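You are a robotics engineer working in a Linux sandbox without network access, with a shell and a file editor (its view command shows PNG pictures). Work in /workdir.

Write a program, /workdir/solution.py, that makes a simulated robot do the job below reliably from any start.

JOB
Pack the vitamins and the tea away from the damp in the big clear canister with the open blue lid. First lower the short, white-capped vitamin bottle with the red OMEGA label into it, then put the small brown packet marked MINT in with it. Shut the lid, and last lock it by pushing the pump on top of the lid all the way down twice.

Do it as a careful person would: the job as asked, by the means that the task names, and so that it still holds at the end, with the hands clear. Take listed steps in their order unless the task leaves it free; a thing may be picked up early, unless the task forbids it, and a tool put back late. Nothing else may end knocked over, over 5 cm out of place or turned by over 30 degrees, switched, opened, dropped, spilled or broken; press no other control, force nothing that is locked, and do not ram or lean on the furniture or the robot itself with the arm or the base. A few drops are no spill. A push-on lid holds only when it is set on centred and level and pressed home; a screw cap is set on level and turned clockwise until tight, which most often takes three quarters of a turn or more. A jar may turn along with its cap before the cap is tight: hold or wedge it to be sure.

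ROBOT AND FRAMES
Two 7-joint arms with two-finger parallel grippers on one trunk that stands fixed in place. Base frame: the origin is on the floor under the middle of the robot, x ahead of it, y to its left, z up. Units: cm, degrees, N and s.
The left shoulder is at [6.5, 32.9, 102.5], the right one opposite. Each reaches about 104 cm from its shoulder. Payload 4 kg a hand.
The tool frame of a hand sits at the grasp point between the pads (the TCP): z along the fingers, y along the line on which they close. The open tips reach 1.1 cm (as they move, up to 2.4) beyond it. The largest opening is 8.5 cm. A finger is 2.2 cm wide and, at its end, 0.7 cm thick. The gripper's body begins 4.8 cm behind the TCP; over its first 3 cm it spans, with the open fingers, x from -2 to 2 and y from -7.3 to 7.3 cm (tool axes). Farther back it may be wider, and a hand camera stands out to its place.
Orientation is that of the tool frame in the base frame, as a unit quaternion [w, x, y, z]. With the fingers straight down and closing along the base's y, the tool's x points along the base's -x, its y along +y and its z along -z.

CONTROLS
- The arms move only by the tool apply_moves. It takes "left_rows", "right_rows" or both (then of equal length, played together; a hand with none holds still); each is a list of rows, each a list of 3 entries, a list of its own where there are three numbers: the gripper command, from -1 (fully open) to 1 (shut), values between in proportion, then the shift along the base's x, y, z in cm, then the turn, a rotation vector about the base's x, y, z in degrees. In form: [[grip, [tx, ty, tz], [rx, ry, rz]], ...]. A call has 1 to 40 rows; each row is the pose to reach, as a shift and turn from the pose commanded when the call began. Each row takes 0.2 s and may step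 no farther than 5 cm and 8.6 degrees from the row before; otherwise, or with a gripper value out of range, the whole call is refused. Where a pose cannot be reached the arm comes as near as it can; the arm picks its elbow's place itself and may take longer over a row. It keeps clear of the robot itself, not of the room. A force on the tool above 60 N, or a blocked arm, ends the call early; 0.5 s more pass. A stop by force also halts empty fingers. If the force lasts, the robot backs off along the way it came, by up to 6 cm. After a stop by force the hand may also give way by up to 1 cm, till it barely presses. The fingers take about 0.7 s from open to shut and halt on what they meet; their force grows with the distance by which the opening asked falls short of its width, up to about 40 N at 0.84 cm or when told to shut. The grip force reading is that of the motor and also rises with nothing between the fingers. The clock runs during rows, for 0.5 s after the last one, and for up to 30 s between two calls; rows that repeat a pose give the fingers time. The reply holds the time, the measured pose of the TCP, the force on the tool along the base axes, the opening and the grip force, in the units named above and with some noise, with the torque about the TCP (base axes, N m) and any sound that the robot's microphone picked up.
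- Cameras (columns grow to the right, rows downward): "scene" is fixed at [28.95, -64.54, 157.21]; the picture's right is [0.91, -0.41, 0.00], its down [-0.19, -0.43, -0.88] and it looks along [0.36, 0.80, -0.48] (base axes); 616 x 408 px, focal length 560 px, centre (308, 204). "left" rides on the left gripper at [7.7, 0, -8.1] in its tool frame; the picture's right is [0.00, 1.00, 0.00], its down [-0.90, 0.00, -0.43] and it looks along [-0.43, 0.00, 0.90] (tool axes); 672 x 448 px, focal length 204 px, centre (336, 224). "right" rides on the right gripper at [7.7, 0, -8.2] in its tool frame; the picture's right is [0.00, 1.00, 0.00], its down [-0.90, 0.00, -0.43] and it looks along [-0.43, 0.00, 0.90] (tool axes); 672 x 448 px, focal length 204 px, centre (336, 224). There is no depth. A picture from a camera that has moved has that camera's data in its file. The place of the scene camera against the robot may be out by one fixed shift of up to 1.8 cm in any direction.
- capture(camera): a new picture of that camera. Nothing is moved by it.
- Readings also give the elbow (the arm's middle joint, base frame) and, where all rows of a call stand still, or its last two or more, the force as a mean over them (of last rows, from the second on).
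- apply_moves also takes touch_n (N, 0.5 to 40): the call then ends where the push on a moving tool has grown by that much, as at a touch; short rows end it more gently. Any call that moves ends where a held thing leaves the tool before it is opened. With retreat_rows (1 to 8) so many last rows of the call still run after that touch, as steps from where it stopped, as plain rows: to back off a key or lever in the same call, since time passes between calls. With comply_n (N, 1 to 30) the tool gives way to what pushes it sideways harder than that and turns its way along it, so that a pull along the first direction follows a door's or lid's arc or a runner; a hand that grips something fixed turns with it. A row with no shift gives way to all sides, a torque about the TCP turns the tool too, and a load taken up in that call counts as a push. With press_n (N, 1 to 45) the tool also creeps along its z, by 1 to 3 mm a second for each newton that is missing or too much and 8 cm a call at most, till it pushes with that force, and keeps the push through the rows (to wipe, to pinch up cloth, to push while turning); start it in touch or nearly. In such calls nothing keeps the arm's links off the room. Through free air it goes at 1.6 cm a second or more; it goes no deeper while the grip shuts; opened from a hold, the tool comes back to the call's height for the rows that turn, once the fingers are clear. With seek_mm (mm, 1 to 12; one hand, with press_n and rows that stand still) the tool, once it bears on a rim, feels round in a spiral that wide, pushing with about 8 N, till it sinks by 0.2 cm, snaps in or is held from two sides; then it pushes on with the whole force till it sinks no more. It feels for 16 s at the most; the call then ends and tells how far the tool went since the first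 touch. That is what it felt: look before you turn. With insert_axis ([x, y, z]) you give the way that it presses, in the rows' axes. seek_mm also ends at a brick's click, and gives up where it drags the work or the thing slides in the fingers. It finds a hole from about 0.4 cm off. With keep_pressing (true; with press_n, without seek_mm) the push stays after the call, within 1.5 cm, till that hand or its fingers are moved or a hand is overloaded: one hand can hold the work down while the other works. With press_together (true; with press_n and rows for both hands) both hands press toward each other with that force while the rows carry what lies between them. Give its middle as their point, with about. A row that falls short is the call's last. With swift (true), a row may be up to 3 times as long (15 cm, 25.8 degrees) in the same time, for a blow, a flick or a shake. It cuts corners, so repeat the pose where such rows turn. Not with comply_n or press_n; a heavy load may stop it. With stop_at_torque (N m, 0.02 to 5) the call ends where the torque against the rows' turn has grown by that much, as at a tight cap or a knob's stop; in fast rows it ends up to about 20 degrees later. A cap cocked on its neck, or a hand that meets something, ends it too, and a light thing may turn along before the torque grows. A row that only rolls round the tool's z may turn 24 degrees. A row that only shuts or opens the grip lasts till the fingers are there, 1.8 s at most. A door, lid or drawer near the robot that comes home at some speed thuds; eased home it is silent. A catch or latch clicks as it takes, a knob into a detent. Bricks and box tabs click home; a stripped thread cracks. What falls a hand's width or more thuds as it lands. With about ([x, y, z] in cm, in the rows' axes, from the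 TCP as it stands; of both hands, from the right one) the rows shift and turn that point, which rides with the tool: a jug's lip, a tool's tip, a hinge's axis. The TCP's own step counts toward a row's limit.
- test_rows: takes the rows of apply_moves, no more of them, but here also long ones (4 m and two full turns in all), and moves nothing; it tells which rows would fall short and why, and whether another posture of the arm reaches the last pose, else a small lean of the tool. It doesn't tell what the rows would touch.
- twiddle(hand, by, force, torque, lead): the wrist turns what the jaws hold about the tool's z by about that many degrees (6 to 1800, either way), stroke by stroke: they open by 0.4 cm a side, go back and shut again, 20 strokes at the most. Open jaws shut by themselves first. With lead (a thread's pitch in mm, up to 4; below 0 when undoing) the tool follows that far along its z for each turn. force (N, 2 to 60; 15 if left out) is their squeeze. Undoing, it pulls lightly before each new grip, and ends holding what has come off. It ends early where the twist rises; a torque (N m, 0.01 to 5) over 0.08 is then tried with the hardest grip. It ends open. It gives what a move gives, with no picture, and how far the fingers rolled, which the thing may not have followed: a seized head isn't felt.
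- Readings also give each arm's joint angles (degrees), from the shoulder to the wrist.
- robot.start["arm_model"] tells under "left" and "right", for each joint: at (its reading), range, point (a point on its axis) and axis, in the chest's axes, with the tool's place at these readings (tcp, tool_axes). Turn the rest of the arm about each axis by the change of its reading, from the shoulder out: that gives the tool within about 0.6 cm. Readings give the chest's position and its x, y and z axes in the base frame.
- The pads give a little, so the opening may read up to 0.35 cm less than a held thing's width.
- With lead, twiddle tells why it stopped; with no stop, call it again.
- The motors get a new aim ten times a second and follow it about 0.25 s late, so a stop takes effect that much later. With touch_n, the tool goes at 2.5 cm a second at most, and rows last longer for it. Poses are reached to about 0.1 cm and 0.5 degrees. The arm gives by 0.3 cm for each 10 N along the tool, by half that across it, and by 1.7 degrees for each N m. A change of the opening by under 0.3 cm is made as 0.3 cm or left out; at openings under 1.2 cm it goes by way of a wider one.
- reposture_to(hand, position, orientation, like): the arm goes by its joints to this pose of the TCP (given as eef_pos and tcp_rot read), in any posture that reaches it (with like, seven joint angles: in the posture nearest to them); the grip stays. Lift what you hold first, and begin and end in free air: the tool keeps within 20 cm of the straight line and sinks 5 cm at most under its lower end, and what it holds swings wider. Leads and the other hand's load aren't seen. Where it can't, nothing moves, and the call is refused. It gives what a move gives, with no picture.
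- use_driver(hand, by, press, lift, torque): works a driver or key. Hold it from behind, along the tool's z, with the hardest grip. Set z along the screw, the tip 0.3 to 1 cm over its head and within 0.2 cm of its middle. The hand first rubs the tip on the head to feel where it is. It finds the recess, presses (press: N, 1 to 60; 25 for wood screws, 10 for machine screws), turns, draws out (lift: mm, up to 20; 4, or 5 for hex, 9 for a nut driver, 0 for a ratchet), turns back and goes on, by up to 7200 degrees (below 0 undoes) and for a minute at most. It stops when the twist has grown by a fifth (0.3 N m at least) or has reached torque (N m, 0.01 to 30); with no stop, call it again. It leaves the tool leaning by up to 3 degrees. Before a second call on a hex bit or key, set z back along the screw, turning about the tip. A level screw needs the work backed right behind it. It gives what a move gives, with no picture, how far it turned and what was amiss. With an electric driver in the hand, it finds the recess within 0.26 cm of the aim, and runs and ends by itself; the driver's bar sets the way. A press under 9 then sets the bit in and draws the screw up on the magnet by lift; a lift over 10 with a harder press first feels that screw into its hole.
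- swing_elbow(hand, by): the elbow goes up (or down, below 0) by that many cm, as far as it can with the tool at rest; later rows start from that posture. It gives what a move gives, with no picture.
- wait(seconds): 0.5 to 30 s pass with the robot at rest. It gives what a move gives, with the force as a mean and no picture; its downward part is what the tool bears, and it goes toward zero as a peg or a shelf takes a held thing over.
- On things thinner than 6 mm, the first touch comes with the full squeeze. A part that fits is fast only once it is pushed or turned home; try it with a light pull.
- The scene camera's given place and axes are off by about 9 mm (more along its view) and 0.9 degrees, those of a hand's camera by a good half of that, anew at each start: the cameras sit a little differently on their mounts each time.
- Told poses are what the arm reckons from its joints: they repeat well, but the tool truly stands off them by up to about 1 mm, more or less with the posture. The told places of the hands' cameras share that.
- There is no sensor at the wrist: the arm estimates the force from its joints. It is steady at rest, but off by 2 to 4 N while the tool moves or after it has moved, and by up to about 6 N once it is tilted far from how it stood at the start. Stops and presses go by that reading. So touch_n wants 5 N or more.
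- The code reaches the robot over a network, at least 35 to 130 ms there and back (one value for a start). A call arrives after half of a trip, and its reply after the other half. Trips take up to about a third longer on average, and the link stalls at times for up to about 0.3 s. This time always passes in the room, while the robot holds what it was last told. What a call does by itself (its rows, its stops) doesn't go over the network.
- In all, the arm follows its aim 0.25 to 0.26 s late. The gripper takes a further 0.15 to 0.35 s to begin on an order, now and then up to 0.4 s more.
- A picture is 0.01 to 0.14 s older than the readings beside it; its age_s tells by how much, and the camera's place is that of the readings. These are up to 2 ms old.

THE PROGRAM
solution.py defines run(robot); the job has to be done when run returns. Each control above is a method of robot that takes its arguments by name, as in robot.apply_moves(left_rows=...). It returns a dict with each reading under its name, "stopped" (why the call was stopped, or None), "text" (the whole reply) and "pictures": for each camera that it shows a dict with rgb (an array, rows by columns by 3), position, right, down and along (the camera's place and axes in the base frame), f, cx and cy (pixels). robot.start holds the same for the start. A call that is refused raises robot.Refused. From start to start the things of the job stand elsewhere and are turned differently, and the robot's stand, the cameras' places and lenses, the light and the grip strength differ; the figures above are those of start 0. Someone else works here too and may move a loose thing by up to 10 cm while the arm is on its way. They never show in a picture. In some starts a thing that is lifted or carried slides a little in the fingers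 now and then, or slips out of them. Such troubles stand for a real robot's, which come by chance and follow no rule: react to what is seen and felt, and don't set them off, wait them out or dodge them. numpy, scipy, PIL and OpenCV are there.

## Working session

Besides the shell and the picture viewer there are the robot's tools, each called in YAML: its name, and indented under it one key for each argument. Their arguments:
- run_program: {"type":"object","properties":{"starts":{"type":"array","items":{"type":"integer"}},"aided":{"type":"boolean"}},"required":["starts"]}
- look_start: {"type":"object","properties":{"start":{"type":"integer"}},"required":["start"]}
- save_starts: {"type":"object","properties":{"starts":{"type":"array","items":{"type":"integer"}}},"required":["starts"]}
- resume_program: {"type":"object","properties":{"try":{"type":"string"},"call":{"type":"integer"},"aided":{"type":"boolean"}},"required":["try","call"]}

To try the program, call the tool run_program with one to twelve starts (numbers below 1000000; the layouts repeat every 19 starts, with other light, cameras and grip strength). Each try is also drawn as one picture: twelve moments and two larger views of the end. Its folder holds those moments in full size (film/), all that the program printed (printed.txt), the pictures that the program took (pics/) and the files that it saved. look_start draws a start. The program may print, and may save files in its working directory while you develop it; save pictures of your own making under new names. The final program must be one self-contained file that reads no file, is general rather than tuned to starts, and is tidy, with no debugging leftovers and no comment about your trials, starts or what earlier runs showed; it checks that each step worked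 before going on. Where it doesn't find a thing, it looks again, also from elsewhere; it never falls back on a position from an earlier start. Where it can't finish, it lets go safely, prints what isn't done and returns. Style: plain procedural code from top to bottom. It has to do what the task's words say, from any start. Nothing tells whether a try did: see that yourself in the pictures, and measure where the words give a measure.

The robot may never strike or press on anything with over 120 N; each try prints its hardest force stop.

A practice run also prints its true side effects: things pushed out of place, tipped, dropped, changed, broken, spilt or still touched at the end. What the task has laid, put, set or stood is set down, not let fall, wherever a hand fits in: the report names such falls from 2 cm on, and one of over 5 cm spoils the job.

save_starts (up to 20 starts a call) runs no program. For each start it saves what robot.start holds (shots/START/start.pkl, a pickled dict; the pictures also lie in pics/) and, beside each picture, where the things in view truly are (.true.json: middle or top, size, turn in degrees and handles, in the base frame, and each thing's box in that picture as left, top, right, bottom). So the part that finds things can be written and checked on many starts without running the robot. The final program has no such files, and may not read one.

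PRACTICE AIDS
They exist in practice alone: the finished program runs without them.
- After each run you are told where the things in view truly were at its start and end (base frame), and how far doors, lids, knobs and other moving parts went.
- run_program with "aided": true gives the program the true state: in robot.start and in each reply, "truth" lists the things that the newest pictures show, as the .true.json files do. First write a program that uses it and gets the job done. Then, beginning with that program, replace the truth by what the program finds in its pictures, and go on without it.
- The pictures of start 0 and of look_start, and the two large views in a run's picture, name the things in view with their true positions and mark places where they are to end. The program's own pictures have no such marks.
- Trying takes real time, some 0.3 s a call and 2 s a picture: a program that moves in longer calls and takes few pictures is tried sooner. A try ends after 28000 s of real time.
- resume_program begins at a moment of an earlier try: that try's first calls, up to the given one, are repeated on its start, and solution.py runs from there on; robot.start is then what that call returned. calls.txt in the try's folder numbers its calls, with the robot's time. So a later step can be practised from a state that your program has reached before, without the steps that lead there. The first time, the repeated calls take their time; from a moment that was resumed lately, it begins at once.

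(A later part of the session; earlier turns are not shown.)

```bash
cd /workdir && cat build.sh && wc -l src/*.py && cat src/a_base.py src/f_steps.py
```

```text
#!/bin/bash
cd /workdir
case $1 in
 dev) cat src/[a-f]_*.py dev/spy.py dev/trace.py > solution.py;;
 fault) (cat src/[a-f]_*.py dev/spy.py dev/trace.py; sed "s/@@/$2/" dev/fault.py) > solution.py;;
 final) cat src/[a-f]_*.py > solution.py;;
esac
python3 -m py_compile solution.py && wc -l solution.py
  138 src/a_base.py
  204 src/b_see.py
  168 src/b_zfind.py
  356 src/c_plan.py
  101 src/d_move.py
  113 src/e_look.py
  228 src/f_steps.py
 1308 total
"""Pack the OMEGA bottle and the MINT packet in the canister, shut its lid and pump twice.

The right arm does the work and its hand camera does the looking. Units are cm, degrees and N.
A pose is a pair (position, rotation matrix) in the base frame.
"""
import itertools

import cv2
import numpy as np
from scipy import ndimage
from scipy.optimize import least_squares
from scipy.spatial import KDTree
from scipy.spatial.transform import Rotation

# The robot.
UP = np.array([0.0, 0.0, 1.0])
SHOULDER = np.array([6.0, -33.0, 102.5])
UPPER_ARM, FOREARM, HAND_LENGTH = 42.0, 31.4, 31.0
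CAMERA_IN_TOOL = np.array([7.7, 0.0, -8.15])
JOINT_SIGNS = np.array([1, 1, -1, 1, -1, 1, -1])
WIDE_OPEN = 8.5

# Where to look from: the camera's place, and the tool's yaw and tilt.
OVERVIEWS = [((32, -9, 131), 15, 60), ((30, -22, 132), -15, 60), ((28, -4, 134), 40, 55)]
ROUND_CANISTER = [((-18, -6, 36), 30, 50), ((-10, -8, 33), 10, 35), ((-4, -3, 33), 70, 35),
                  ((-6, 8, 35), 50, 30), ((-16, 8, 36), 0, 50), ((-10, 17, 37), -15, 42)]
OVER_THING = [((-9, 4, 35), 10, 35), ((-1, 2, 35), 30, 35), ((0, -6, 36), 55, 35)]

# The things. The canister's frame stands under its middle, with x toward the hinge.
INNER_RADIUS, OUTER_RADIUS, FLOOR, RIM = 7.1, 7.5, 0.5, 11.0
HINGE = np.array([8.4, 0.0, 12.0])
LID_RADIUS, LID_MIDDLE, TAB_END, LID_OPEN = 7.4, 8.35, 18.35, 100.0
LID_PROFILE = [(7.1, -0.93), (7.37, -0.6), (7.37, 0.35), (7.2, 0.55)]
TAB_BOX = (-TAB_END, -1.93, -0.64), (-15, 1.93, 0.1)
HINGE_BOX = (7.6, -1.93, 8.45), (9.0, 1.93, 11.6)
PUMP_TOP, PUMP_STROKE = 19.8, 2.5
BOTTLE_RADIUS, BOTTLE_HEIGHT, CAP_RADIUS = 2.6, 10.5, 2.4
BOTTLE_PARTS = [(2.5, 1.7, 7.4), (2.37, 8.55, 10.4), (2.5, 0.1, 1.7)]  # label, cap, foot: radius, from, to
PACKET_SIZE = np.array([6.0, 5.0, 2.45])
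SIZES = {'bottle': np.array([2 * BOTTLE_RADIUS, 2 * BOTTLE_RADIUS, BOTTLE_HEIGHT]), 'packet': PACKET_SIZE}
CELL = 0.3  # the grid of the map of all else that stands on the counter


# ---------------------------------------------------------------- geometry

def unit(v):
    return v / np.maximum(np.linalg.norm(v, axis=-1, keepdims=True), 1e-9)


def dot(a, b):
    return (a * b).sum(-1)


def turn(axis, angle):
    return Rotation.from_euler(axis, angle, degrees=True).as_matrix()


def heading(yaw):
    return np.array([np.cos(np.radians(yaw)), np.sin(np.radians(yaw)), 0.0])


def bearing(v):
    return np.degrees(np.arctan2(v[1], v[0]))


def tool_frame(yaw, tilt, lean=0.0):
    """Fingers swung up from straight down toward yaw, camera on top, then leant sideways."""
    return turn('z', yaw) @ turn('x', lean) @ turn('y', -tilt) @ np.diag([1.0, -1.0, -1.0])


def placed(pose, points):
    return points @ pose[1].T + pose[0]


def local(pose, points):
    return (points - pose[0]) @ pose[1]


def shifted(pose, by):
    return pose[0] + by, pose[1]


def ring(radius, z, count=24):
    a = np.arange(count) * 2 * np.pi / count
    return np.column_stack([radius * np.cos(a), radius * np.sin(a), np.full(count, z)])


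def corners(low, high):
    return np.array(list(itertools.product(*zip(low, high))), float)


def along_line(points, spacing):
    points = np.array(points, float)
    return np.vstack([np.linspace(a, b, 2 + int(np.linalg.norm(b - a) / spacing))
                      for a, b in zip(points, points[1:])])


def box_edges(low, high, spacing):
    pairs = itertools.combinations(corners(low, high), 2)
    return np.vstack([along_line([a, b], spacing) for a, b in pairs if (a != b).sum() == 1])


def swing_of(direction):
    """The shortest turn that takes straight down to a direction."""
    axis = np.cross(-UP, direction)
    return unit(axis) * np.arctan2(np.linalg.norm(axis), -direction[2])


def between(start, goal, step, step_turn):
    """Poses from start to goal. The hand spins the way round that avoids the wrist's end stop."""
    swings = [swing_of(pose[1][:, 2]) for pose in (start, goal)]
    spins = [(bearing(Rotation.from_rotvec(-swing).apply(pose[1][:, 0])) + 160) % 360 - 160
             for swing, pose in zip(swings, (start, goal))]
    angle = np.hypot(np.degrees(np.linalg.norm(swings[1] - swings[0])), spins[1] - spins[0])
    count = max(1, int(np.ceil(max(np.linalg.norm(goal[0] - start[0]) / step, angle / step_turn))))
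    share = np.arange(1, count + 1)[:, None] / count
    frames = (Rotation.from_rotvec(swings[0] + share * (swings[1] - swings[0]))
              * Rotation.from_rotvec(np.radians(spins[0] + share * (spins[1] - spins[0])) * UP))
    return list(zip(start[0] + share * (goal[0] - start[0]), frames.as_matrix() * [1, -1, -1]))


def through(poses, step, step_turn):
    return [pose for a, b in zip(poses, poses[1:]) for pose in between(a, b, step, step_turn)]


def stands_upright(pose):
    return pose[1][2, 2] > 0.8


def within_walls(canister, point):
    return np.linalg.norm((point - canister[0])[:2]) < INNER_RADIUS


def lid_pose(canister, opening):
    """The lid's frame: origin on the hinge, the tab toward -x, the pump toward +z."""
    return placed(canister, HINGE), canister[1] @ turn('y', opening)




# ---------------------------------------------------------------- the job

def pick_up(job, name):
    """Take hold of a thing and lift it just off the counter. Tell whether it is in the hand."""
    for job['leeway'] in (0.0, 0.3, 0.6, 0.9):  # the map of other things errs on the large side
        grip = choose_grip(job, name)
        if grip:
            break
    else:
        return False
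    job['width'] = WIDE_OPEN
    planned_for = job[name]
    if travel(job, grip['before']) != 'done' or not still_there(job, name, take_picture(job)):
        return False
    spin = np.eye(3) if grip['placing'] is standing_up else job[name][1] @ planned_for[1].T
    pose = (job[name][0] + spin @ (grip['pose'][0] - planned_for[0]), spin @ grip['pose'][1])
    before = shifted(pose, grip['before'][0] - grip['pose'][0])
    job['width'] = grip['spread']
    if move(job, [before], settle=4) == 'done' and move(job, [pose], step=0.5, touch_n=8) == 'done':
        set_fingers(job, grip['width'] - 1.4)
        if abs(opening_now(job) - grip['width'] + 0.2) < 0.7:
            job['grip'] = {**grip, 'pose': pose, 'before': before, 'width': opening_now(job) + 0.15}
            job[name] = None
            if move(job, [shifted(tool_pose(job), 1.5 * UP)], step=0.5) != 'lost':
                return True
        set_fingers(job, grip['spread'])
    move(job, [before], step=1.0)
    return False


def let_go(job, width):
    """Open the fingers a little and note where that leaves the thing."""
    grip, tool = job['grip'], tool_pose(job)
    job['grip'] = None
    job[grip['name']] = placed(tool, grip['held'][0]), tool[1] @ grip['held'][1]
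    set_fingers(job, width)


def lower_in(job):
    """Carry the held thing over the canister, lower it and let go. Tell whether it was set down."""
    grip = job['grip']
    down = grip['placing'](job, grip)
    if down is None or travel(job, down['way'][0]) != 'done':
        return False
    view = take_picture(job)
    check_load(job, view)
    down = grip['placing'](job, grip)
    if down is None or not canister_still_there(job, view, 0.45) or move(job, down['way'][:1], step=1.0) != 'done':
        return False
    way = down['way']
    feel = 0.8 if grip['name'] == 'bottle' else 0.0
    ended = move(job, way[1:-1] + [shifted(way[-1], -feel * UP)], step=0.5, touch_n=7)
    arrived = ended != 'lost' and tool_pose(job)[0][2] < way[-1][0][2] + 2.0
    for _ in range(3 * arrived):
        let_go(job, grip['width'] + 0.5)
        if opening_now(job) > grip['width'] + 0.25:
            break
        # The knuckles have met the wall: take the thing again and open higher up.
        set_fingers(job, grip['width'] - 1.4)
        move(job, [shifted(tool_pose(job), 1.0 * UP)], step=0.5)
    height = tool_pose(job)[0][2]
    move(job, [pose for pose in way[:0:-1] if pose[0][2] > height + 0.5] + way[:1], step=1.0)
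    return arrived


def put_back(job):
    """Set the held thing down where it was picked up. Tell whether the hand is empty."""
    grip = job['grip']
    if travel(job, shifted(grip['pose'], 2.5 * UP)) == 'done':
        if move(job, [shifted(grip['pose'], -0.3 * UP)], step=0.5, touch_n=7) != 'lost':
            let_go(job, grip['spread'])
        move(job, [grip['before']], step=1.0)
    return not job['grip']


def in_its_place(job, name):
    """Whether a thing is inside and, if it is the standing bottle, leaves room for the packet."""
    off_middle = np.linalg.norm((job[name][0] - job['canister'][0])[:2])
    return off_middle < INNER_RADIUS and (name == 'packet' or off_middle > 3.1 or not stands_upright(job[name]))


def carry_in(job, name):
    """Try once to bring a thing into the canister. Tell whether a view then shows it there."""
    if not pick_up(job, name):
        return False
    set_down = lower_in(job)
    if job['grip']:
        locate_canister(job, [LID_OPEN])
        set_down = job['grip'] and lower_in(job)
    if set_down:
        view = take_picture(job)
        seen = still_there(job, name, view) or (name == 'packet' and area_inside(job, view, name) > 4.5)
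        return seen and in_its_place(job, name)
    if job['grip'] and not put_back(job):
        raise RuntimeError(f'there is no way to set the {name} down')
    if tool_pose(job)[0][2] < job['canister'][0][2] + BOTTLE_HEIGHT + 5:
        travel(job, shifted(tool_pose(job), 5 * UP))
    return False


def pack(job, name):
    """Bring a thing into the canister, looking anew whenever a try fails."""
    for _ in range(7):
        if job[name] and carry_in(job, name):
            return
        let_go_inside = job[name] and within_walls(job['canister'], job[name][0])
        views = survey(job)
        if not job[name] and max(area_inside(job, view, name) for view in views) > (1.5 if let_go_inside else 6):
            # It shows through the mouth but rests in no usual way: take it to lie across the floor.
            job[name] = job['canister'][0] + 3 * UP, turn('y', 90)
        if job[name] and in_its_place(job, name):
            return
    if not (job[name] and within_walls(job['canister'], job[name][0])):
        raise RuntimeError(f'the {name} could not be brought into the canister')


def cage_pose(job, opening, back=0.0):
    """The tool from the right with a finger on each side of the lid's tab, camera toward the hinge."""
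    lid = lid_pose(job['canister'], opening)
    fingers = job['canister'][1] @ heading(70)
    inward = unit(lid[1][:, 0] - fingers * (lid[1][:, 0] @ fingers))
    spot = placed(lid, np.array([0.65 - TAB_END, 0, -0.2])) - fingers * (1.6 + back)
    return spot, np.column_stack([inward, np.cross(fingers, inward), fingers])


def swing_lid(job):
    """Lead the lid down by its tab, gently at the end. Tell whether a side view then shows it shut."""
    job['width'] = 3.0
    ready = cage_pose(job, job['opening'], 8)
    if travel(job, ready) != 'done' or not canister_still_there(job, take_picture(job), 0.9):
        return False
    if move(job, [cage_pose(job, job['opening'])], step=0.5, touch_n=8) != 'done':
        move(job, [ready], step=1.0)
        return False
    angles = np.r_[np.arange(job['opening'], 15, -3), np.arange(15, 7, -1), np.arange(7, 1.5, -0.2), 1, 0, -1, -1]
    play(job, [cage_pose(job, angle) for angle in angles])
    here = tool_pose(job)
    move(job, [shifted(here, -8 * here[1][:, 2])], step=1.0)
    _, job['opening'], support = fit_canister([take_picture(job)], job['canister'], 0.0, (1, 1, 0.02, 3, 3),
                                              [('blue', 0.8), ('colour', 0.4), ('colour', 0.2)])
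    if typical(support) < 0.6:
        job['opening'] = LID_OPEN
    return job['opening'] < 2


def shut_lid(job):
    for _ in range(4):
        if swing_lid(job):
            return
        locate_canister(job, [LID_OPEN, 0.0])
        if job['opening'] < 3:
            return
    raise RuntimeError('the lid could not be shut')


def over_pump(job):
    """Bring the shut fingertips over the pump. Give the pose in which they touch its knob, or None."""
    job['width'] = 0.0
    for yaw, tilt in ((35, 18), (20, 25), (35, 32), (10, 40)):
        frame = tool_frame(yaw, tilt)
        knob = job['canister'][0] + PUMP_TOP * UP - frame @ (-1.0, 0, fingertip(0)), frame
        if reachable([shifted(knob, rise * UP) for rise in (3, -4)]).all():
            there = travel(job, shifted(knob, 2.5 * UP)) == 'done'
            return knob if there and canister_still_there(job, take_picture(job), 0.7) else None
    return None


def press_pump(job, knob):
    """Push the knob down until it gives no more and let it rise. Tell whether it reached its stop."""
    resting = job['reading']['right_ft_force'][2]
    move(job, [shifted(knob, -(PUMP_STROKE + 1.0) * UP)], step=0.4, settle=2)
    for _ in range(3):
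        before = tool_pose(job)
        play(job, [shifted(before, -0.5 * UP)] * 2)
        height = tool_pose(job)[0][2]
        firm = before[0][2] - height < 0.15 and job['reading']['right_ft_force'][2] - resting > 17
        if firm:
            break
    move(job, [shifted(knob, 3 * UP)], step=1.0)
    move(job, [shifted(knob, 2 * UP)], step=1.0, settle=3)
    return firm and abs(knob[0][2] - height - PUMP_STROKE) < 0.8


def pump(job):
    strokes = 0
    for _ in range(4):
        knob = over_pump(job)
        while knob and strokes < 2 and press_pump(job, knob):
            strokes += 1
        if strokes == 2:
            return
        locate_canister(job, [0.0])
    raise RuntimeError(f'the pump went all the way down only {strokes} of 2 times')


def withdraw(job):
    """Set down whatever is still held and take the hand away."""
    if job['grip'] and not put_back(job):
        print(f"There is no safe way to set the {job['grip']['name']} down; it is still held.")
        return
    eye, yaw, tilt = OVERVIEWS[0]
    travel(job, (eye - tool_frame(yaw, tilt) @ CAMERA_IN_TOOL, tool_frame(yaw, tilt)))


def run(robot):
    job = {'robot': robot, 'reading': robot.start, 'width': WIDE_OPEN, 'grip': None,
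           'balance': None, 'mount': np.zeros(6), 'clutter': None, 'leeway': 0.0, 'misses': 0,
           'canister': None, 'opening': LID_OPEN, 'bottle': None, 'packet': None, 'packed': []}
    steps = ['put the bottle in', 'put the packet in', 'shut the lid', 'push the pump down twice']
    done = 0
    try:
        park_arms(job)
        survey(job)
        if not (job['bottle'] and job['packet']):
            survey(job)
        for name in ('bottle', 'packet'):
            pack(job, name)
            job['packed'].append(name)
            done += 1
        shut_lid(job)
        done += 1
        pump(job)
        print('Done: both things are packed, the lid is shut and the pump went down twice.')
    except (RuntimeError, robot.Refused) as trouble:
        print(f"Stopped because {trouble}. Not done: {', '.join(steps[done:])}.")
    withdraw(job)
```

```bash
cd /workdir && cat src/b_see.py src/b_zfind.py
```

```text
# ---------------------------------------------------------------- pictures

def take_picture(job):
    """A new view from the hand camera, its colours balanced and sorted into blue, white and red-brown."""
    shot = job['robot'].capture(camera='right')['pictures']['right']
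    rgb = cv2.GaussianBlur(np.asarray(shot['rgb'], np.float32), (0, 0), 0.7)
    if job['balance'] is None:
        level = rgb.min(axis=2)
        low, high = np.percentile(level, (55, 85))
        job['balance'] = np.median(rgb[(level >= low) & (level <= high)], axis=0)
    colour = rgb / job['balance']
    r, g, b = np.moveaxis(np.log(colour + 0.06), -1, 0)
    redness = r - g - 2 * np.maximum(b - g, 0) - 0.6 * np.maximum(g - b - 0.8 * (r - g), 0)
    view = {'colour': colour, 'rgb': np.asarray(shot['rgb'], np.uint8),
            'red': np.clip((redness - 0.12) / 0.2, 0, 1),
            'blue': np.clip((np.minimum(b - r, 2.5 * (g - r)) - 0.15) / 0.25, 0, 1),
            'white': np.clip((colour.min(axis=2) / (colour.max(axis=2) + 0.05) - 0.62) / 0.15, 0, 1),
            'told': (np.array(shot['position'], float),
                     np.column_stack([shot['right'], shot['down'], shot['along']])),
            'focal': shot['f'], 'centre': np.array([shot['cx'], shot['cy']]) - 0.5}
    view['pose'] = true_camera(view['told'], job['mount'])
    view['free'] = np.ones(rgb.shape[:2], np.uint8)
    hand = hand_points(opening_now(job))
    hand = hand[(hand[:, 2] > -8.4) & (hand[:, 0] < 3)]
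    for part in (hand[:, 1] > 1.2, hand[:, 1] < -1.2, hand[:, 2] < -4.7):
        pixels = project(view, placed(tool_pose(job), hand[part]))
        cv2.fillConvexPoly(view['free'], cv2.convexHull(pixels.astype(np.int32)), 0)
    view['free'] = cv2.erode(view['free'], np.ones((9, 9) if job['mount'].any() else (31, 31), np.uint8))
    return view


def true_camera(told, mount):
    """The camera's pose once its small shift and turn on the mount are allowed for."""
    return placed(told, mount[:3]), told[1] @ Rotation.from_rotvec(mount[3:], degrees=True).as_matrix()


def project(view, points):
    seen = local(view['pose'], points)
    return view['centre'] + view['focal'] * seen[..., :2] / np.maximum(seen[..., 2:], 0.5)


def pixels_per_cm(view, point):
    return view['focal'] / max(local(view['pose'], point)[2], 3.0)


def sample(image, pixels):
    """The image's values at these pixels; zero outside it."""
    flat = np.reshape(pixels, (len(pixels), -1, 2)).astype(np.float32)
    values = cv2.remap(image, flat, None, cv2.INTER_LINEAR)
    return values.reshape(np.shape(pixels)[:-1] + image.shape[2:])


def from_above(view, image, corner, height, size, scale):
    """The image as it falls on a level square, scale pixels to the cm; columns go along x."""
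    plane = np.column_stack([(1 / scale, 0, 0), (0, 1 / scale, 0), np.r_[corner, height] - view['pose'][0]])
    lens = np.array([[view['focal'], 0, view['centre'][0]], [0, view['focal'], view['centre'][1]], [0, 0, 1]])
    return cv2.warpPerspective(image, lens @ view['pose'][1].T @ plane, (size, size),
                               flags=cv2.INTER_LINEAR | cv2.WARP_INVERSE_MAP)


def calibrate_camera(job, views):
    """Find how the camera sits on its mount from spots seen in several views. Tell if that worked."""
    sift = cv2.SIFT_create(contrastThreshold=0.02, enable_precise_upscale=True)
    spots = []
    for view in views:
        grey = cv2.cvtColor(view['rgb'], cv2.COLOR_RGB2GRAY) / (1.3 * job['balance'].mean())
        keys, traits = sift.detectAndCompute(np.uint8(255 * np.minimum(grey, 1) ** 0.7), view['free'])
        small = [k for k, key in enumerate(keys) if key.size < 8]
        if len(small) > 20:
            rays = (np.array([keys[k].pt for k in small]) - view['centre']) / view['focal']
            spots.append((view['told'], np.c_[rays, np.ones(len(small))],
                          np.sqrt(traits[small] / traits[small].sum(1, keepdims=True))))
    pairs = []
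    for (told_a, rays_a, traits_a), (told_b, rays_b, traits_b) in itertools.combinations(spots, 2):
        apart = np.sqrt(np.maximum(2 - 2 * traits_a @ traits_b.T, 0))
        nearest, two = apart.argmin(1), np.partition(apart, 1, axis=1)
        sure = (two[:, 0] < 0.8 * two[:, 1]) & (apart.argmin(0)[nearest] == np.arange(len(apart)))
        if np.linalg.norm(told_a[0] - told_b[0]) > 3:
            pairs.append((told_a, rays_a[sure], told_b, rays_b[nearest[sure]]))

    def misses(mount):
        """By how many pixels each pair of rays misses meeting."""
        out = [0.3 * mount]
        for told_a, rays_a, told_b, rays_b in pairs:
            (eye_a, axes_a), (eye_b, axes_b) = true_camera(told_a, mount), true_camera(told_b, mount)
            line_a = np.cross(rays_b @ axes_b.T, eye_b - eye_a) @ axes_a
            line_b = np.cross(rays_a @ axes_a.T, eye_b - eye_a) @ axes_b
            slope = np.linalg.norm(np.c_[line_a[:, :2], line_b[:, :2]], axis=1)
            out.append(views[0]['focal'] * dot(line_a, rays_a) / slope)
        return np.concatenate(out)

    mount = np.zeros(6)
    for scale in (3.0, 1.0, 0.3):
        mount = least_squares(misses, mount, loss='cauchy', f_scale=scale).x
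    if (abs(misses(mount)) < 0.7).sum() < 150:
        return False
    job['mount'] = mount
    for view in views:
        view['pose'] = true_camera(view['told'], mount)
    return True


# ---------------------------------------------------------------- outlines

def shape_of(name, pose, opening=None):
    """A thing as a list of convex solids, each given by its corners. The first bears its colour."""
    if name == 'packet':
        return [placed(pose, corners(0.05 - PACKET_SIZE / 2, PACKET_SIZE / 2 - 0.05))]
    if name == 'bottle':
        return [placed(pose, np.vstack([ring(radius, z - BOTTLE_HEIGHT / 2, 32) for z in ends]))
                for radius, *ends in BOTTLE_PARTS]
    lid = lid_pose(pose, opening)
    return [placed(lid, np.vstack([ring(*level, 48) for level in LID_PROFILE]) - (LID_MIDDLE, 0, 0)),
            placed(lid, corners(*TAB_BOX)), placed(pose, corners(*HINGE_BOX))]


def outline(view, solids):
    """Marks along the outline in a view: for each its solid, two corners, the share between, the normal."""
    firsts = np.cumsum([0] + [len(solid) for solid in solids])
    pixels = project(view, np.vstack(solids)).astype(np.float32)
    hulls = [first + cv2.convexHull(pixels[first:last], returnPoints=False)[:, 0]
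             for first, last in zip(firsts, firsts[1:])]
    spacing = max(0.35 * pixels_per_cm(view, solids[0].mean(0)), 2.0)
    depth = local(view['pose'], np.vstack(solids))[:, 2]
    marks = []
    for part, a in enumerate(hulls):
        b = np.roll(a, -1)
        sides = pixels[b] - pixels[a]
        ends = np.r_[0, np.cumsum(np.linalg.norm(sides, axis=1))]
        at = np.arange(0.5, min(ends[-1] / spacing, 300)) * max(spacing, ends[-1] / 300)
        side = np.minimum(np.searchsorted(ends, at) - 1, len(a) - 1)
        share = (at - ends[side]) / np.maximum(ends[side + 1] - ends[side], 1e-6)
        spot = pixels[a[side]] + share[:, None] * sides[side]
        shown = (depth[a[side]] > 2) & (depth[b[side]] > 2)
        if shown.any():
            shown &= sample(view['free'], spot) > 0
        for other in hulls[:part] + hulls[part + 1:]:
            shown &= np.array([cv2.pointPolygonTest(pixels[other], p, True) < -1 for p in spot.tolist()], bool)
        marks.append(np.column_stack([np.full(len(at), part), a[side], b[side], share, spot,
                                      unit(sides[side, ::-1] * (1, -1))])[shown])
    marks = np.vstack(marks)
    part, a, b = marks[:, :3].T.astype(int)
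    return {'part': part, 'a': a, 'b': b, 'share': marks[:, 3:4], 'spot': marks[:, 4:6], 'normal': marks[:, 6:]}


def find_edges(view, marks, layer, reach):
    """How many pixels outward of each mark the nearest clear edge lies, and whether there is one."""
    steps = np.arange(-np.ceil(reach) - 1.5, np.ceil(reach) + 1.6, 0.5)
    lines = marks['spot'][:, None] + steps[:, None] * marks['normal'][:, None]
    values = sample(view[layer], lines)
    drop = values[:, :-4] - values[:, 4:]
    slope = np.linalg.norm(drop, axis=2) if layer == 'colour' else drop
    slope = slope * (sample(view['free'], lines[:, :-4]) & sample(view['free'], lines[:, 4:]))
    least = 0.1 * (values.mean(axis=(1, 2)) + 0.2) if layer == 'colour' else np.full(len(lines), 0.25)
    left, middle, right, offsets = slope[:, :-2], slope[:, 1:-1], slope[:, 2:], steps[3:-3]
    peaks = (middle >= left) & (middle > right) & (middle > least[:, None])
    best = (peaks * np.sqrt(abs(middle)) * np.exp(-(offsets / reach) ** 2)).argmax(1)
    left, middle, right, found = (a[np.arange(len(best)), best] for a in (left, middle, right, peaks))
    return offsets[best] + 0.25 * (left - right) / np.minimum(left + right - 2 * middle, -1e-6) * found, found


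def fit_outline(views, solids_at, spread, stages):
    """Fit a shape's parameters, which start at zero, to the edges in the views.

    Each stage names the picture layer to search and how far, in cm. Gives the parameters and, for
    each view, the share of the outline that then lies on an edge (nan where too little is in sight).
    """
    change = np.zeros(len(spread))
    for layer, reach in stages:
        solids, matches = solids_at(change), []
        for view in views:
            marks, scale = outline(view, solids), pixels_per_cm(view, solids[0].mean(0))
            if len(marks['spot']) >= 8:
                offsets, found = find_edges(view, marks, layer, max(reach * scale, 2.0))
                marks['edge'] = marks['spot'] + offsets[:, None] * marks['normal']
                matches.append((view, {key: value[found] for key, value in marks.items()}, 0.3 + 0.2 * reach * scale))

        def misses(change):
            points = np.vstack(solids_at(change))
            out = []
            for view, marks, noise in matches:
                a, b = project(view, points[marks['a']]), project(view, points[marks['b']])
                out.append(dot(a + marks['share'] * (b - a) - marks['edge'], marks['normal']) / noise)
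            out = np.concatenate(out + [np.zeros(1)])
            return np.r_[np.sign(out) * np.sqrt(np.log1p(out ** 2)), change / spread]

        change = least_squares(misses, change, x_scale=spread, ftol=1e-4, max_nfev=12).x
    solids, support = solids_at(change), []
    for view in views:
        marks = outline(view, solids)
        if len(marks['spot']) < 15:
            support.append(np.nan)
            continue
        near = 0.8 + 0.06 * pixels_per_cm(view, solids[0].mean(0))
        offsets, found = find_edges(view, marks, 'colour', 2 * near)
        support.append(np.mean(found & (abs(offsets) < near)))
    return change, np.array(support)


def nudged(pose, change):
    """A pose shifted by change[:3] and turned about the vertical by change[3]."""
    return pose[0] + change[:3], turn('z', change[3]) @ pose[1]




# ---------------------------------------------------------------- finding things

def typical(support):
    """The mean support over the views that show the thing; zero if none does."""
    shown = support[~np.isnan(support)]
    return shown.mean() if len(shown) else 0.0


def fit_canister(views, pose, opening, spread, stages):
    """The canister's pose and its lid's opening that best match the views, and the support."""
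    change, support = fit_outline(views, lambda c: shape_of('canister', nudged(pose, c), opening + c[4]),
                                  np.array(spread), stages)
    return nudged(pose, change), opening + change[4], support


def find_canister(view, openings):
    """The canister's rough pose and its lid's opening from the big blue disc in one view, or None."""
    blue = ndimage.binary_fill_holes(view['blue'] * view['free'] > 0.5).astype(np.uint8)
    inside = cv2.distanceTransform(blue, cv2.DIST_L2, 3)
    if inside.max() < 10:
        return None
    kernel = cv2.getStructuringElement(cv2.MORPH_ELLIPSE, (int(1.2 * inside.max()) | 1,) * 2)
    borders = cv2.findContours(cv2.morphologyEx(blue, cv2.MORPH_OPEN, kernel), cv2.RETR_EXTERNAL,
                               cv2.CHAIN_APPROX_NONE)[0]
    border = (max(borders, key=cv2.contourArea)[:, 0] - view['centre']) / view['focal']
    rays = unit(np.c_[border, np.ones(len(border))]) @ view['pose'][1].T
    middle = view['pose'][0] + unit(rays.mean(0)) * LID_RADIUS / np.sin(np.arccos((rays @ rays.T).min()) / 2)
    best, best_support = None, 0.65
    for yaw, opening in itertools.product(range(-60, 61, 30), openings):
        pose = np.zeros(3), turn('z', yaw)
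        pose = shifted(pose, middle - placed(lid_pose(pose, opening), np.array([-LID_MIDDLE, 0, 0])))
        pose, _, support = fit_canister([view], pose, opening, (3, 3, 3, 20, 0.5),
                                        [('blue', 2.5), ('blue', 1.5), ('blue', 0.7), ('colour', 0.4)])
        if typical(support) > best_support:
            best, best_support = (pose, opening), typical(support)
    return best


def red_spots(views, centre):
    """Places just over the counter that look red or brown from all sides, the clearest first."""
    corner, size, scale = centre[:2] - 50, 200, 2
    red, seen = (sum(from_above(view, layer(view), corner, centre[2] + 2.4, size, scale) for view in views)
                 for layer in (lambda view: view['red'] * view['free'], lambda view: np.float32(view['free'])))
    share = ndimage.grey_closing(red / np.maximum(seen, 0.6 * len(views)), 2 * scale + 1)
    share = ndimage.gaussian_filter(share, 1.2 * scale) - ndimage.gaussian_filter(share, 4 * scale)
    rows, columns = np.nonzero((share == ndimage.maximum_filter(share, 4 * scale + 1)) & (share > 0.12))
    order = np.argsort(-share[rows, columns])[:6]
    return [np.r_[corner + np.array([columns[k], rows[k]]) / scale, centre[2]] for k in order]


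def resting_poses(name):
    """The ways a thing can rest on the counter, as (height of its middle, rotation), the usual first."""
    if name == 'bottle':
        return [[(BOTTLE_HEIGHT / 2, np.eye(3))],
                [(BOTTLE_RADIUS, turn('z', yaw) @ turn('y', 90)) for yaw in range(0, 360, 20)]]
    flat, *on_edge = ([(height / 2, turn('z', yaw) @ tipped) for yaw in range(0, 180, 15)]
                      for height, tipped in zip(PACKET_SIZE[::-1], (np.eye(3), turn('x', 90), turn('y', 90))))
    return [flat, sum(on_edge, [])]


def colour_match(views, name, pose, shifts):
    """For each shift of a pose, how well the thing is red inside its outline only, with a white cap if any."""
    solids, middle = shape_of(name, pose), pose[0]
    sums, counts = np.zeros((2, len(shifts))), np.zeros(2)
    for view in views:
        marks = outline(view, solids)
        if len(marks['spot']) < 8:
            continue
        spots = marks['spot'] + (project(view, middle + shifts) - project(view, middle))[:, None]
        out = 0.45 * pixels_per_cm(view, middle) * marks['normal']
        red = sample(view['red'], spots - out) - sample(view['red'], spots + out)
        for part, values in enumerate((red, sample(view['white'], spots - out))):
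            sums[part] += values[:, marks['part'] == part].sum(1) * 0.45 / np.linalg.norm(out[0])
            counts[part] += (marks['part'] == part).sum() * 0.45 / np.linalg.norm(out[0])
    red, white = sums / np.maximum(counts, 1)[:, None]
    return red * white if name == 'bottle' else red


def fit_thing(views, name, pose, reach):
    """A resting thing's pose that best matches the views, and the support in each."""
    stages = [('colour', reach), ('colour', reach / 2), ('colour', 0.15)]
    change, support = fit_outline(views, lambda c: shape_of(name, nudged(pose, c)),
                                  np.array([1, 1, 0.03, 15]), stages)
    return nudged(pose, change), support


def find_thing(job, views, name):
    """The pose of the bottle or of the packet, on the counter or on the canister's floor, or None."""
    other = job['packet' if name == 'bottle' else 'bottle']
    spots = [spot + FLOOR * UP * within_walls(job['canister'], spot) for spot in red_spots(views, job['canister'][0])
             if name == 'bottle' or other is None or np.linalg.norm((spot - other[0])[:2]) > 3.5]
    shifts = np.array(list(itertools.product(np.arange(-3, 3.1, 0.5), np.arange(-3, 3.1, 0.5), [0])))
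    best, best_support = None, 0.62
    for restings in resting_poses(name):
        guesses = []
        for spot in spots:
            matches = np.array([colour_match(views, name, (spot + height * UP, axes), shifts)
                                for height, axes in restings])
            guesses += [(spot + restings[k][0] * UP + shifts[matches[k].argmax()], restings[k][1])
                        for k in np.argsort(-matches.max(1))[:3] if matches[k].max() > 0.25]
        for guess in guesses:
            pose, support = fit_thing(views, name, guess, 0.7)
            if typical(support) > best_support and colour_match(views, name, pose, np.zeros((1, 3)))[0] > 0.27:
                best, best_support = pose, typical(support)
        if best_support > 0.72:
            break
    return best


def clutter_points(views, corner, size):
    """Points on the edges of whatever stands on a square of the counter.

    The views are laid on one level after another; an edge belongs to the level where they agree on it.
    """
    scale, enough, found = 5, int(1.5 * len(views)), []
    greys = [np.log(view['colour'].mean(axis=2) + 0.17) for view in views]
    details = [grey - cv2.GaussianBlur(grey, (0, 0), 3) for grey in greys]
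    frees = [cv2.erode(view['free'], np.ones((11, 11), np.uint8), borderValue=0) for view in views]

    def nearby(image):
        return cv2.blur(image, (7, 7))

    for height in corner[2] + np.arange(-0.8, 24, 0.4):
        layers = []
        for view, detail, free in zip(views, details, frees):
            flat, shown = (from_above(view, image, corner[:2], height, size * scale, scale)
                           for image in (detail, free))
            mean = nearby(flat)
            layers.append((flat, mean, shown / np.sqrt(abs(nearby(flat * flat) - mean * mean) + 1e-4)))
        alike = [(nearby(a * b) - mean_a * mean_b) * weight_a * weight_b
                 for (a, mean_a, weight_a), (b, mean_b, weight_b) in itertools.combinations(layers, 2)]
        score = np.partition(alike, -enough, axis=0)[-enough:].mean(0)
        slope = np.hypot(*(sum(cv2.Sobel(flat, -1, *way) * (weight > 0) for flat, _, weight in layers)
                           for way in ((1, 0), (0, 1))))
        sharp = slope > 0.45 * cv2.dilate(slope, np.ones((9, 9)))
        rows, columns = np.nonzero(score > 0.6)
        found.append(np.column_stack([corner[0] + columns / scale, corner[1] + rows / scale,
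                                      np.full(len(rows), height), score[rows, columns], sharp[rows, columns]]))
    found = np.vstack(found)
    points, score, sharp, votes = found[:, :3], found[:, 3], found[:, 4] > 0, 0
    for view, free in zip(views, frees):
        columns, rows = np.clip(np.round(project(view, points)), 0, np.array(free.T.shape) - 1).astype(int).T
        best = np.zeros(free.shape)
        np.maximum.at(best, (rows, columns), score)
        votes += free[rows, columns] * (score > cv2.dilate(best, np.ones((2, 2)))[rows, columns] - 0.015)
    return points[(votes >= 5) & (score > 0.67) & sharp]


def map_clutter(job, views):
    """Note, for a grid of places around the job's things, how far each is from any other thing."""
    things = np.array([job[name][0] for name in ('canister', 'bottle', 'packet') if job[name]])
    size = int(np.ptp(things[:, :2], axis=0).max()) + 30
    corner = np.r_[(things.min(0) + things.max(0))[:2] / 2 - size / 2, job['canister'][0][2]]
    points = clutter_points(views, corner, size)
    points = points[(points[:, 2] > corner[2] + 4.5) & (distance_to_things(job, points) > 1.0)]
    points = points[KDTree(points).query_ball_point(points, 1.2, return_length=True) >= 14]
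    cells = np.round((points - corner) / CELL).astype(int)
    heights = np.zeros((int(size / CELL) + 2,) * 2, np.uint8)
    np.maximum.at(heights, tuple(cells[:, :2].T), cells[:, 2] + 1)
    disc = cv2.getStructuringElement(cv2.MORPH_ELLIPSE, (17, 17))
    heights = cv2.morphologyEx(heights, cv2.MORPH_CLOSE, disc)
    # The near edge of a plain top hardly shows, so it is taken to be nearly as high as the far one.
    heights = np.minimum(cv2.dilate(heights, disc), heights + 7) * (heights > 0)
    empty = np.pad(np.arange(heights.max() + 20) >= heights[..., None], 20, constant_values=True)
    outside, inside = (ndimage.distance_transform_edt(space, CELL) for space in (empty, ~empty))
    job['clutter'] = corner - 20 * CELL, np.float32(outside - np.maximum(inside - CELL, 0))
```

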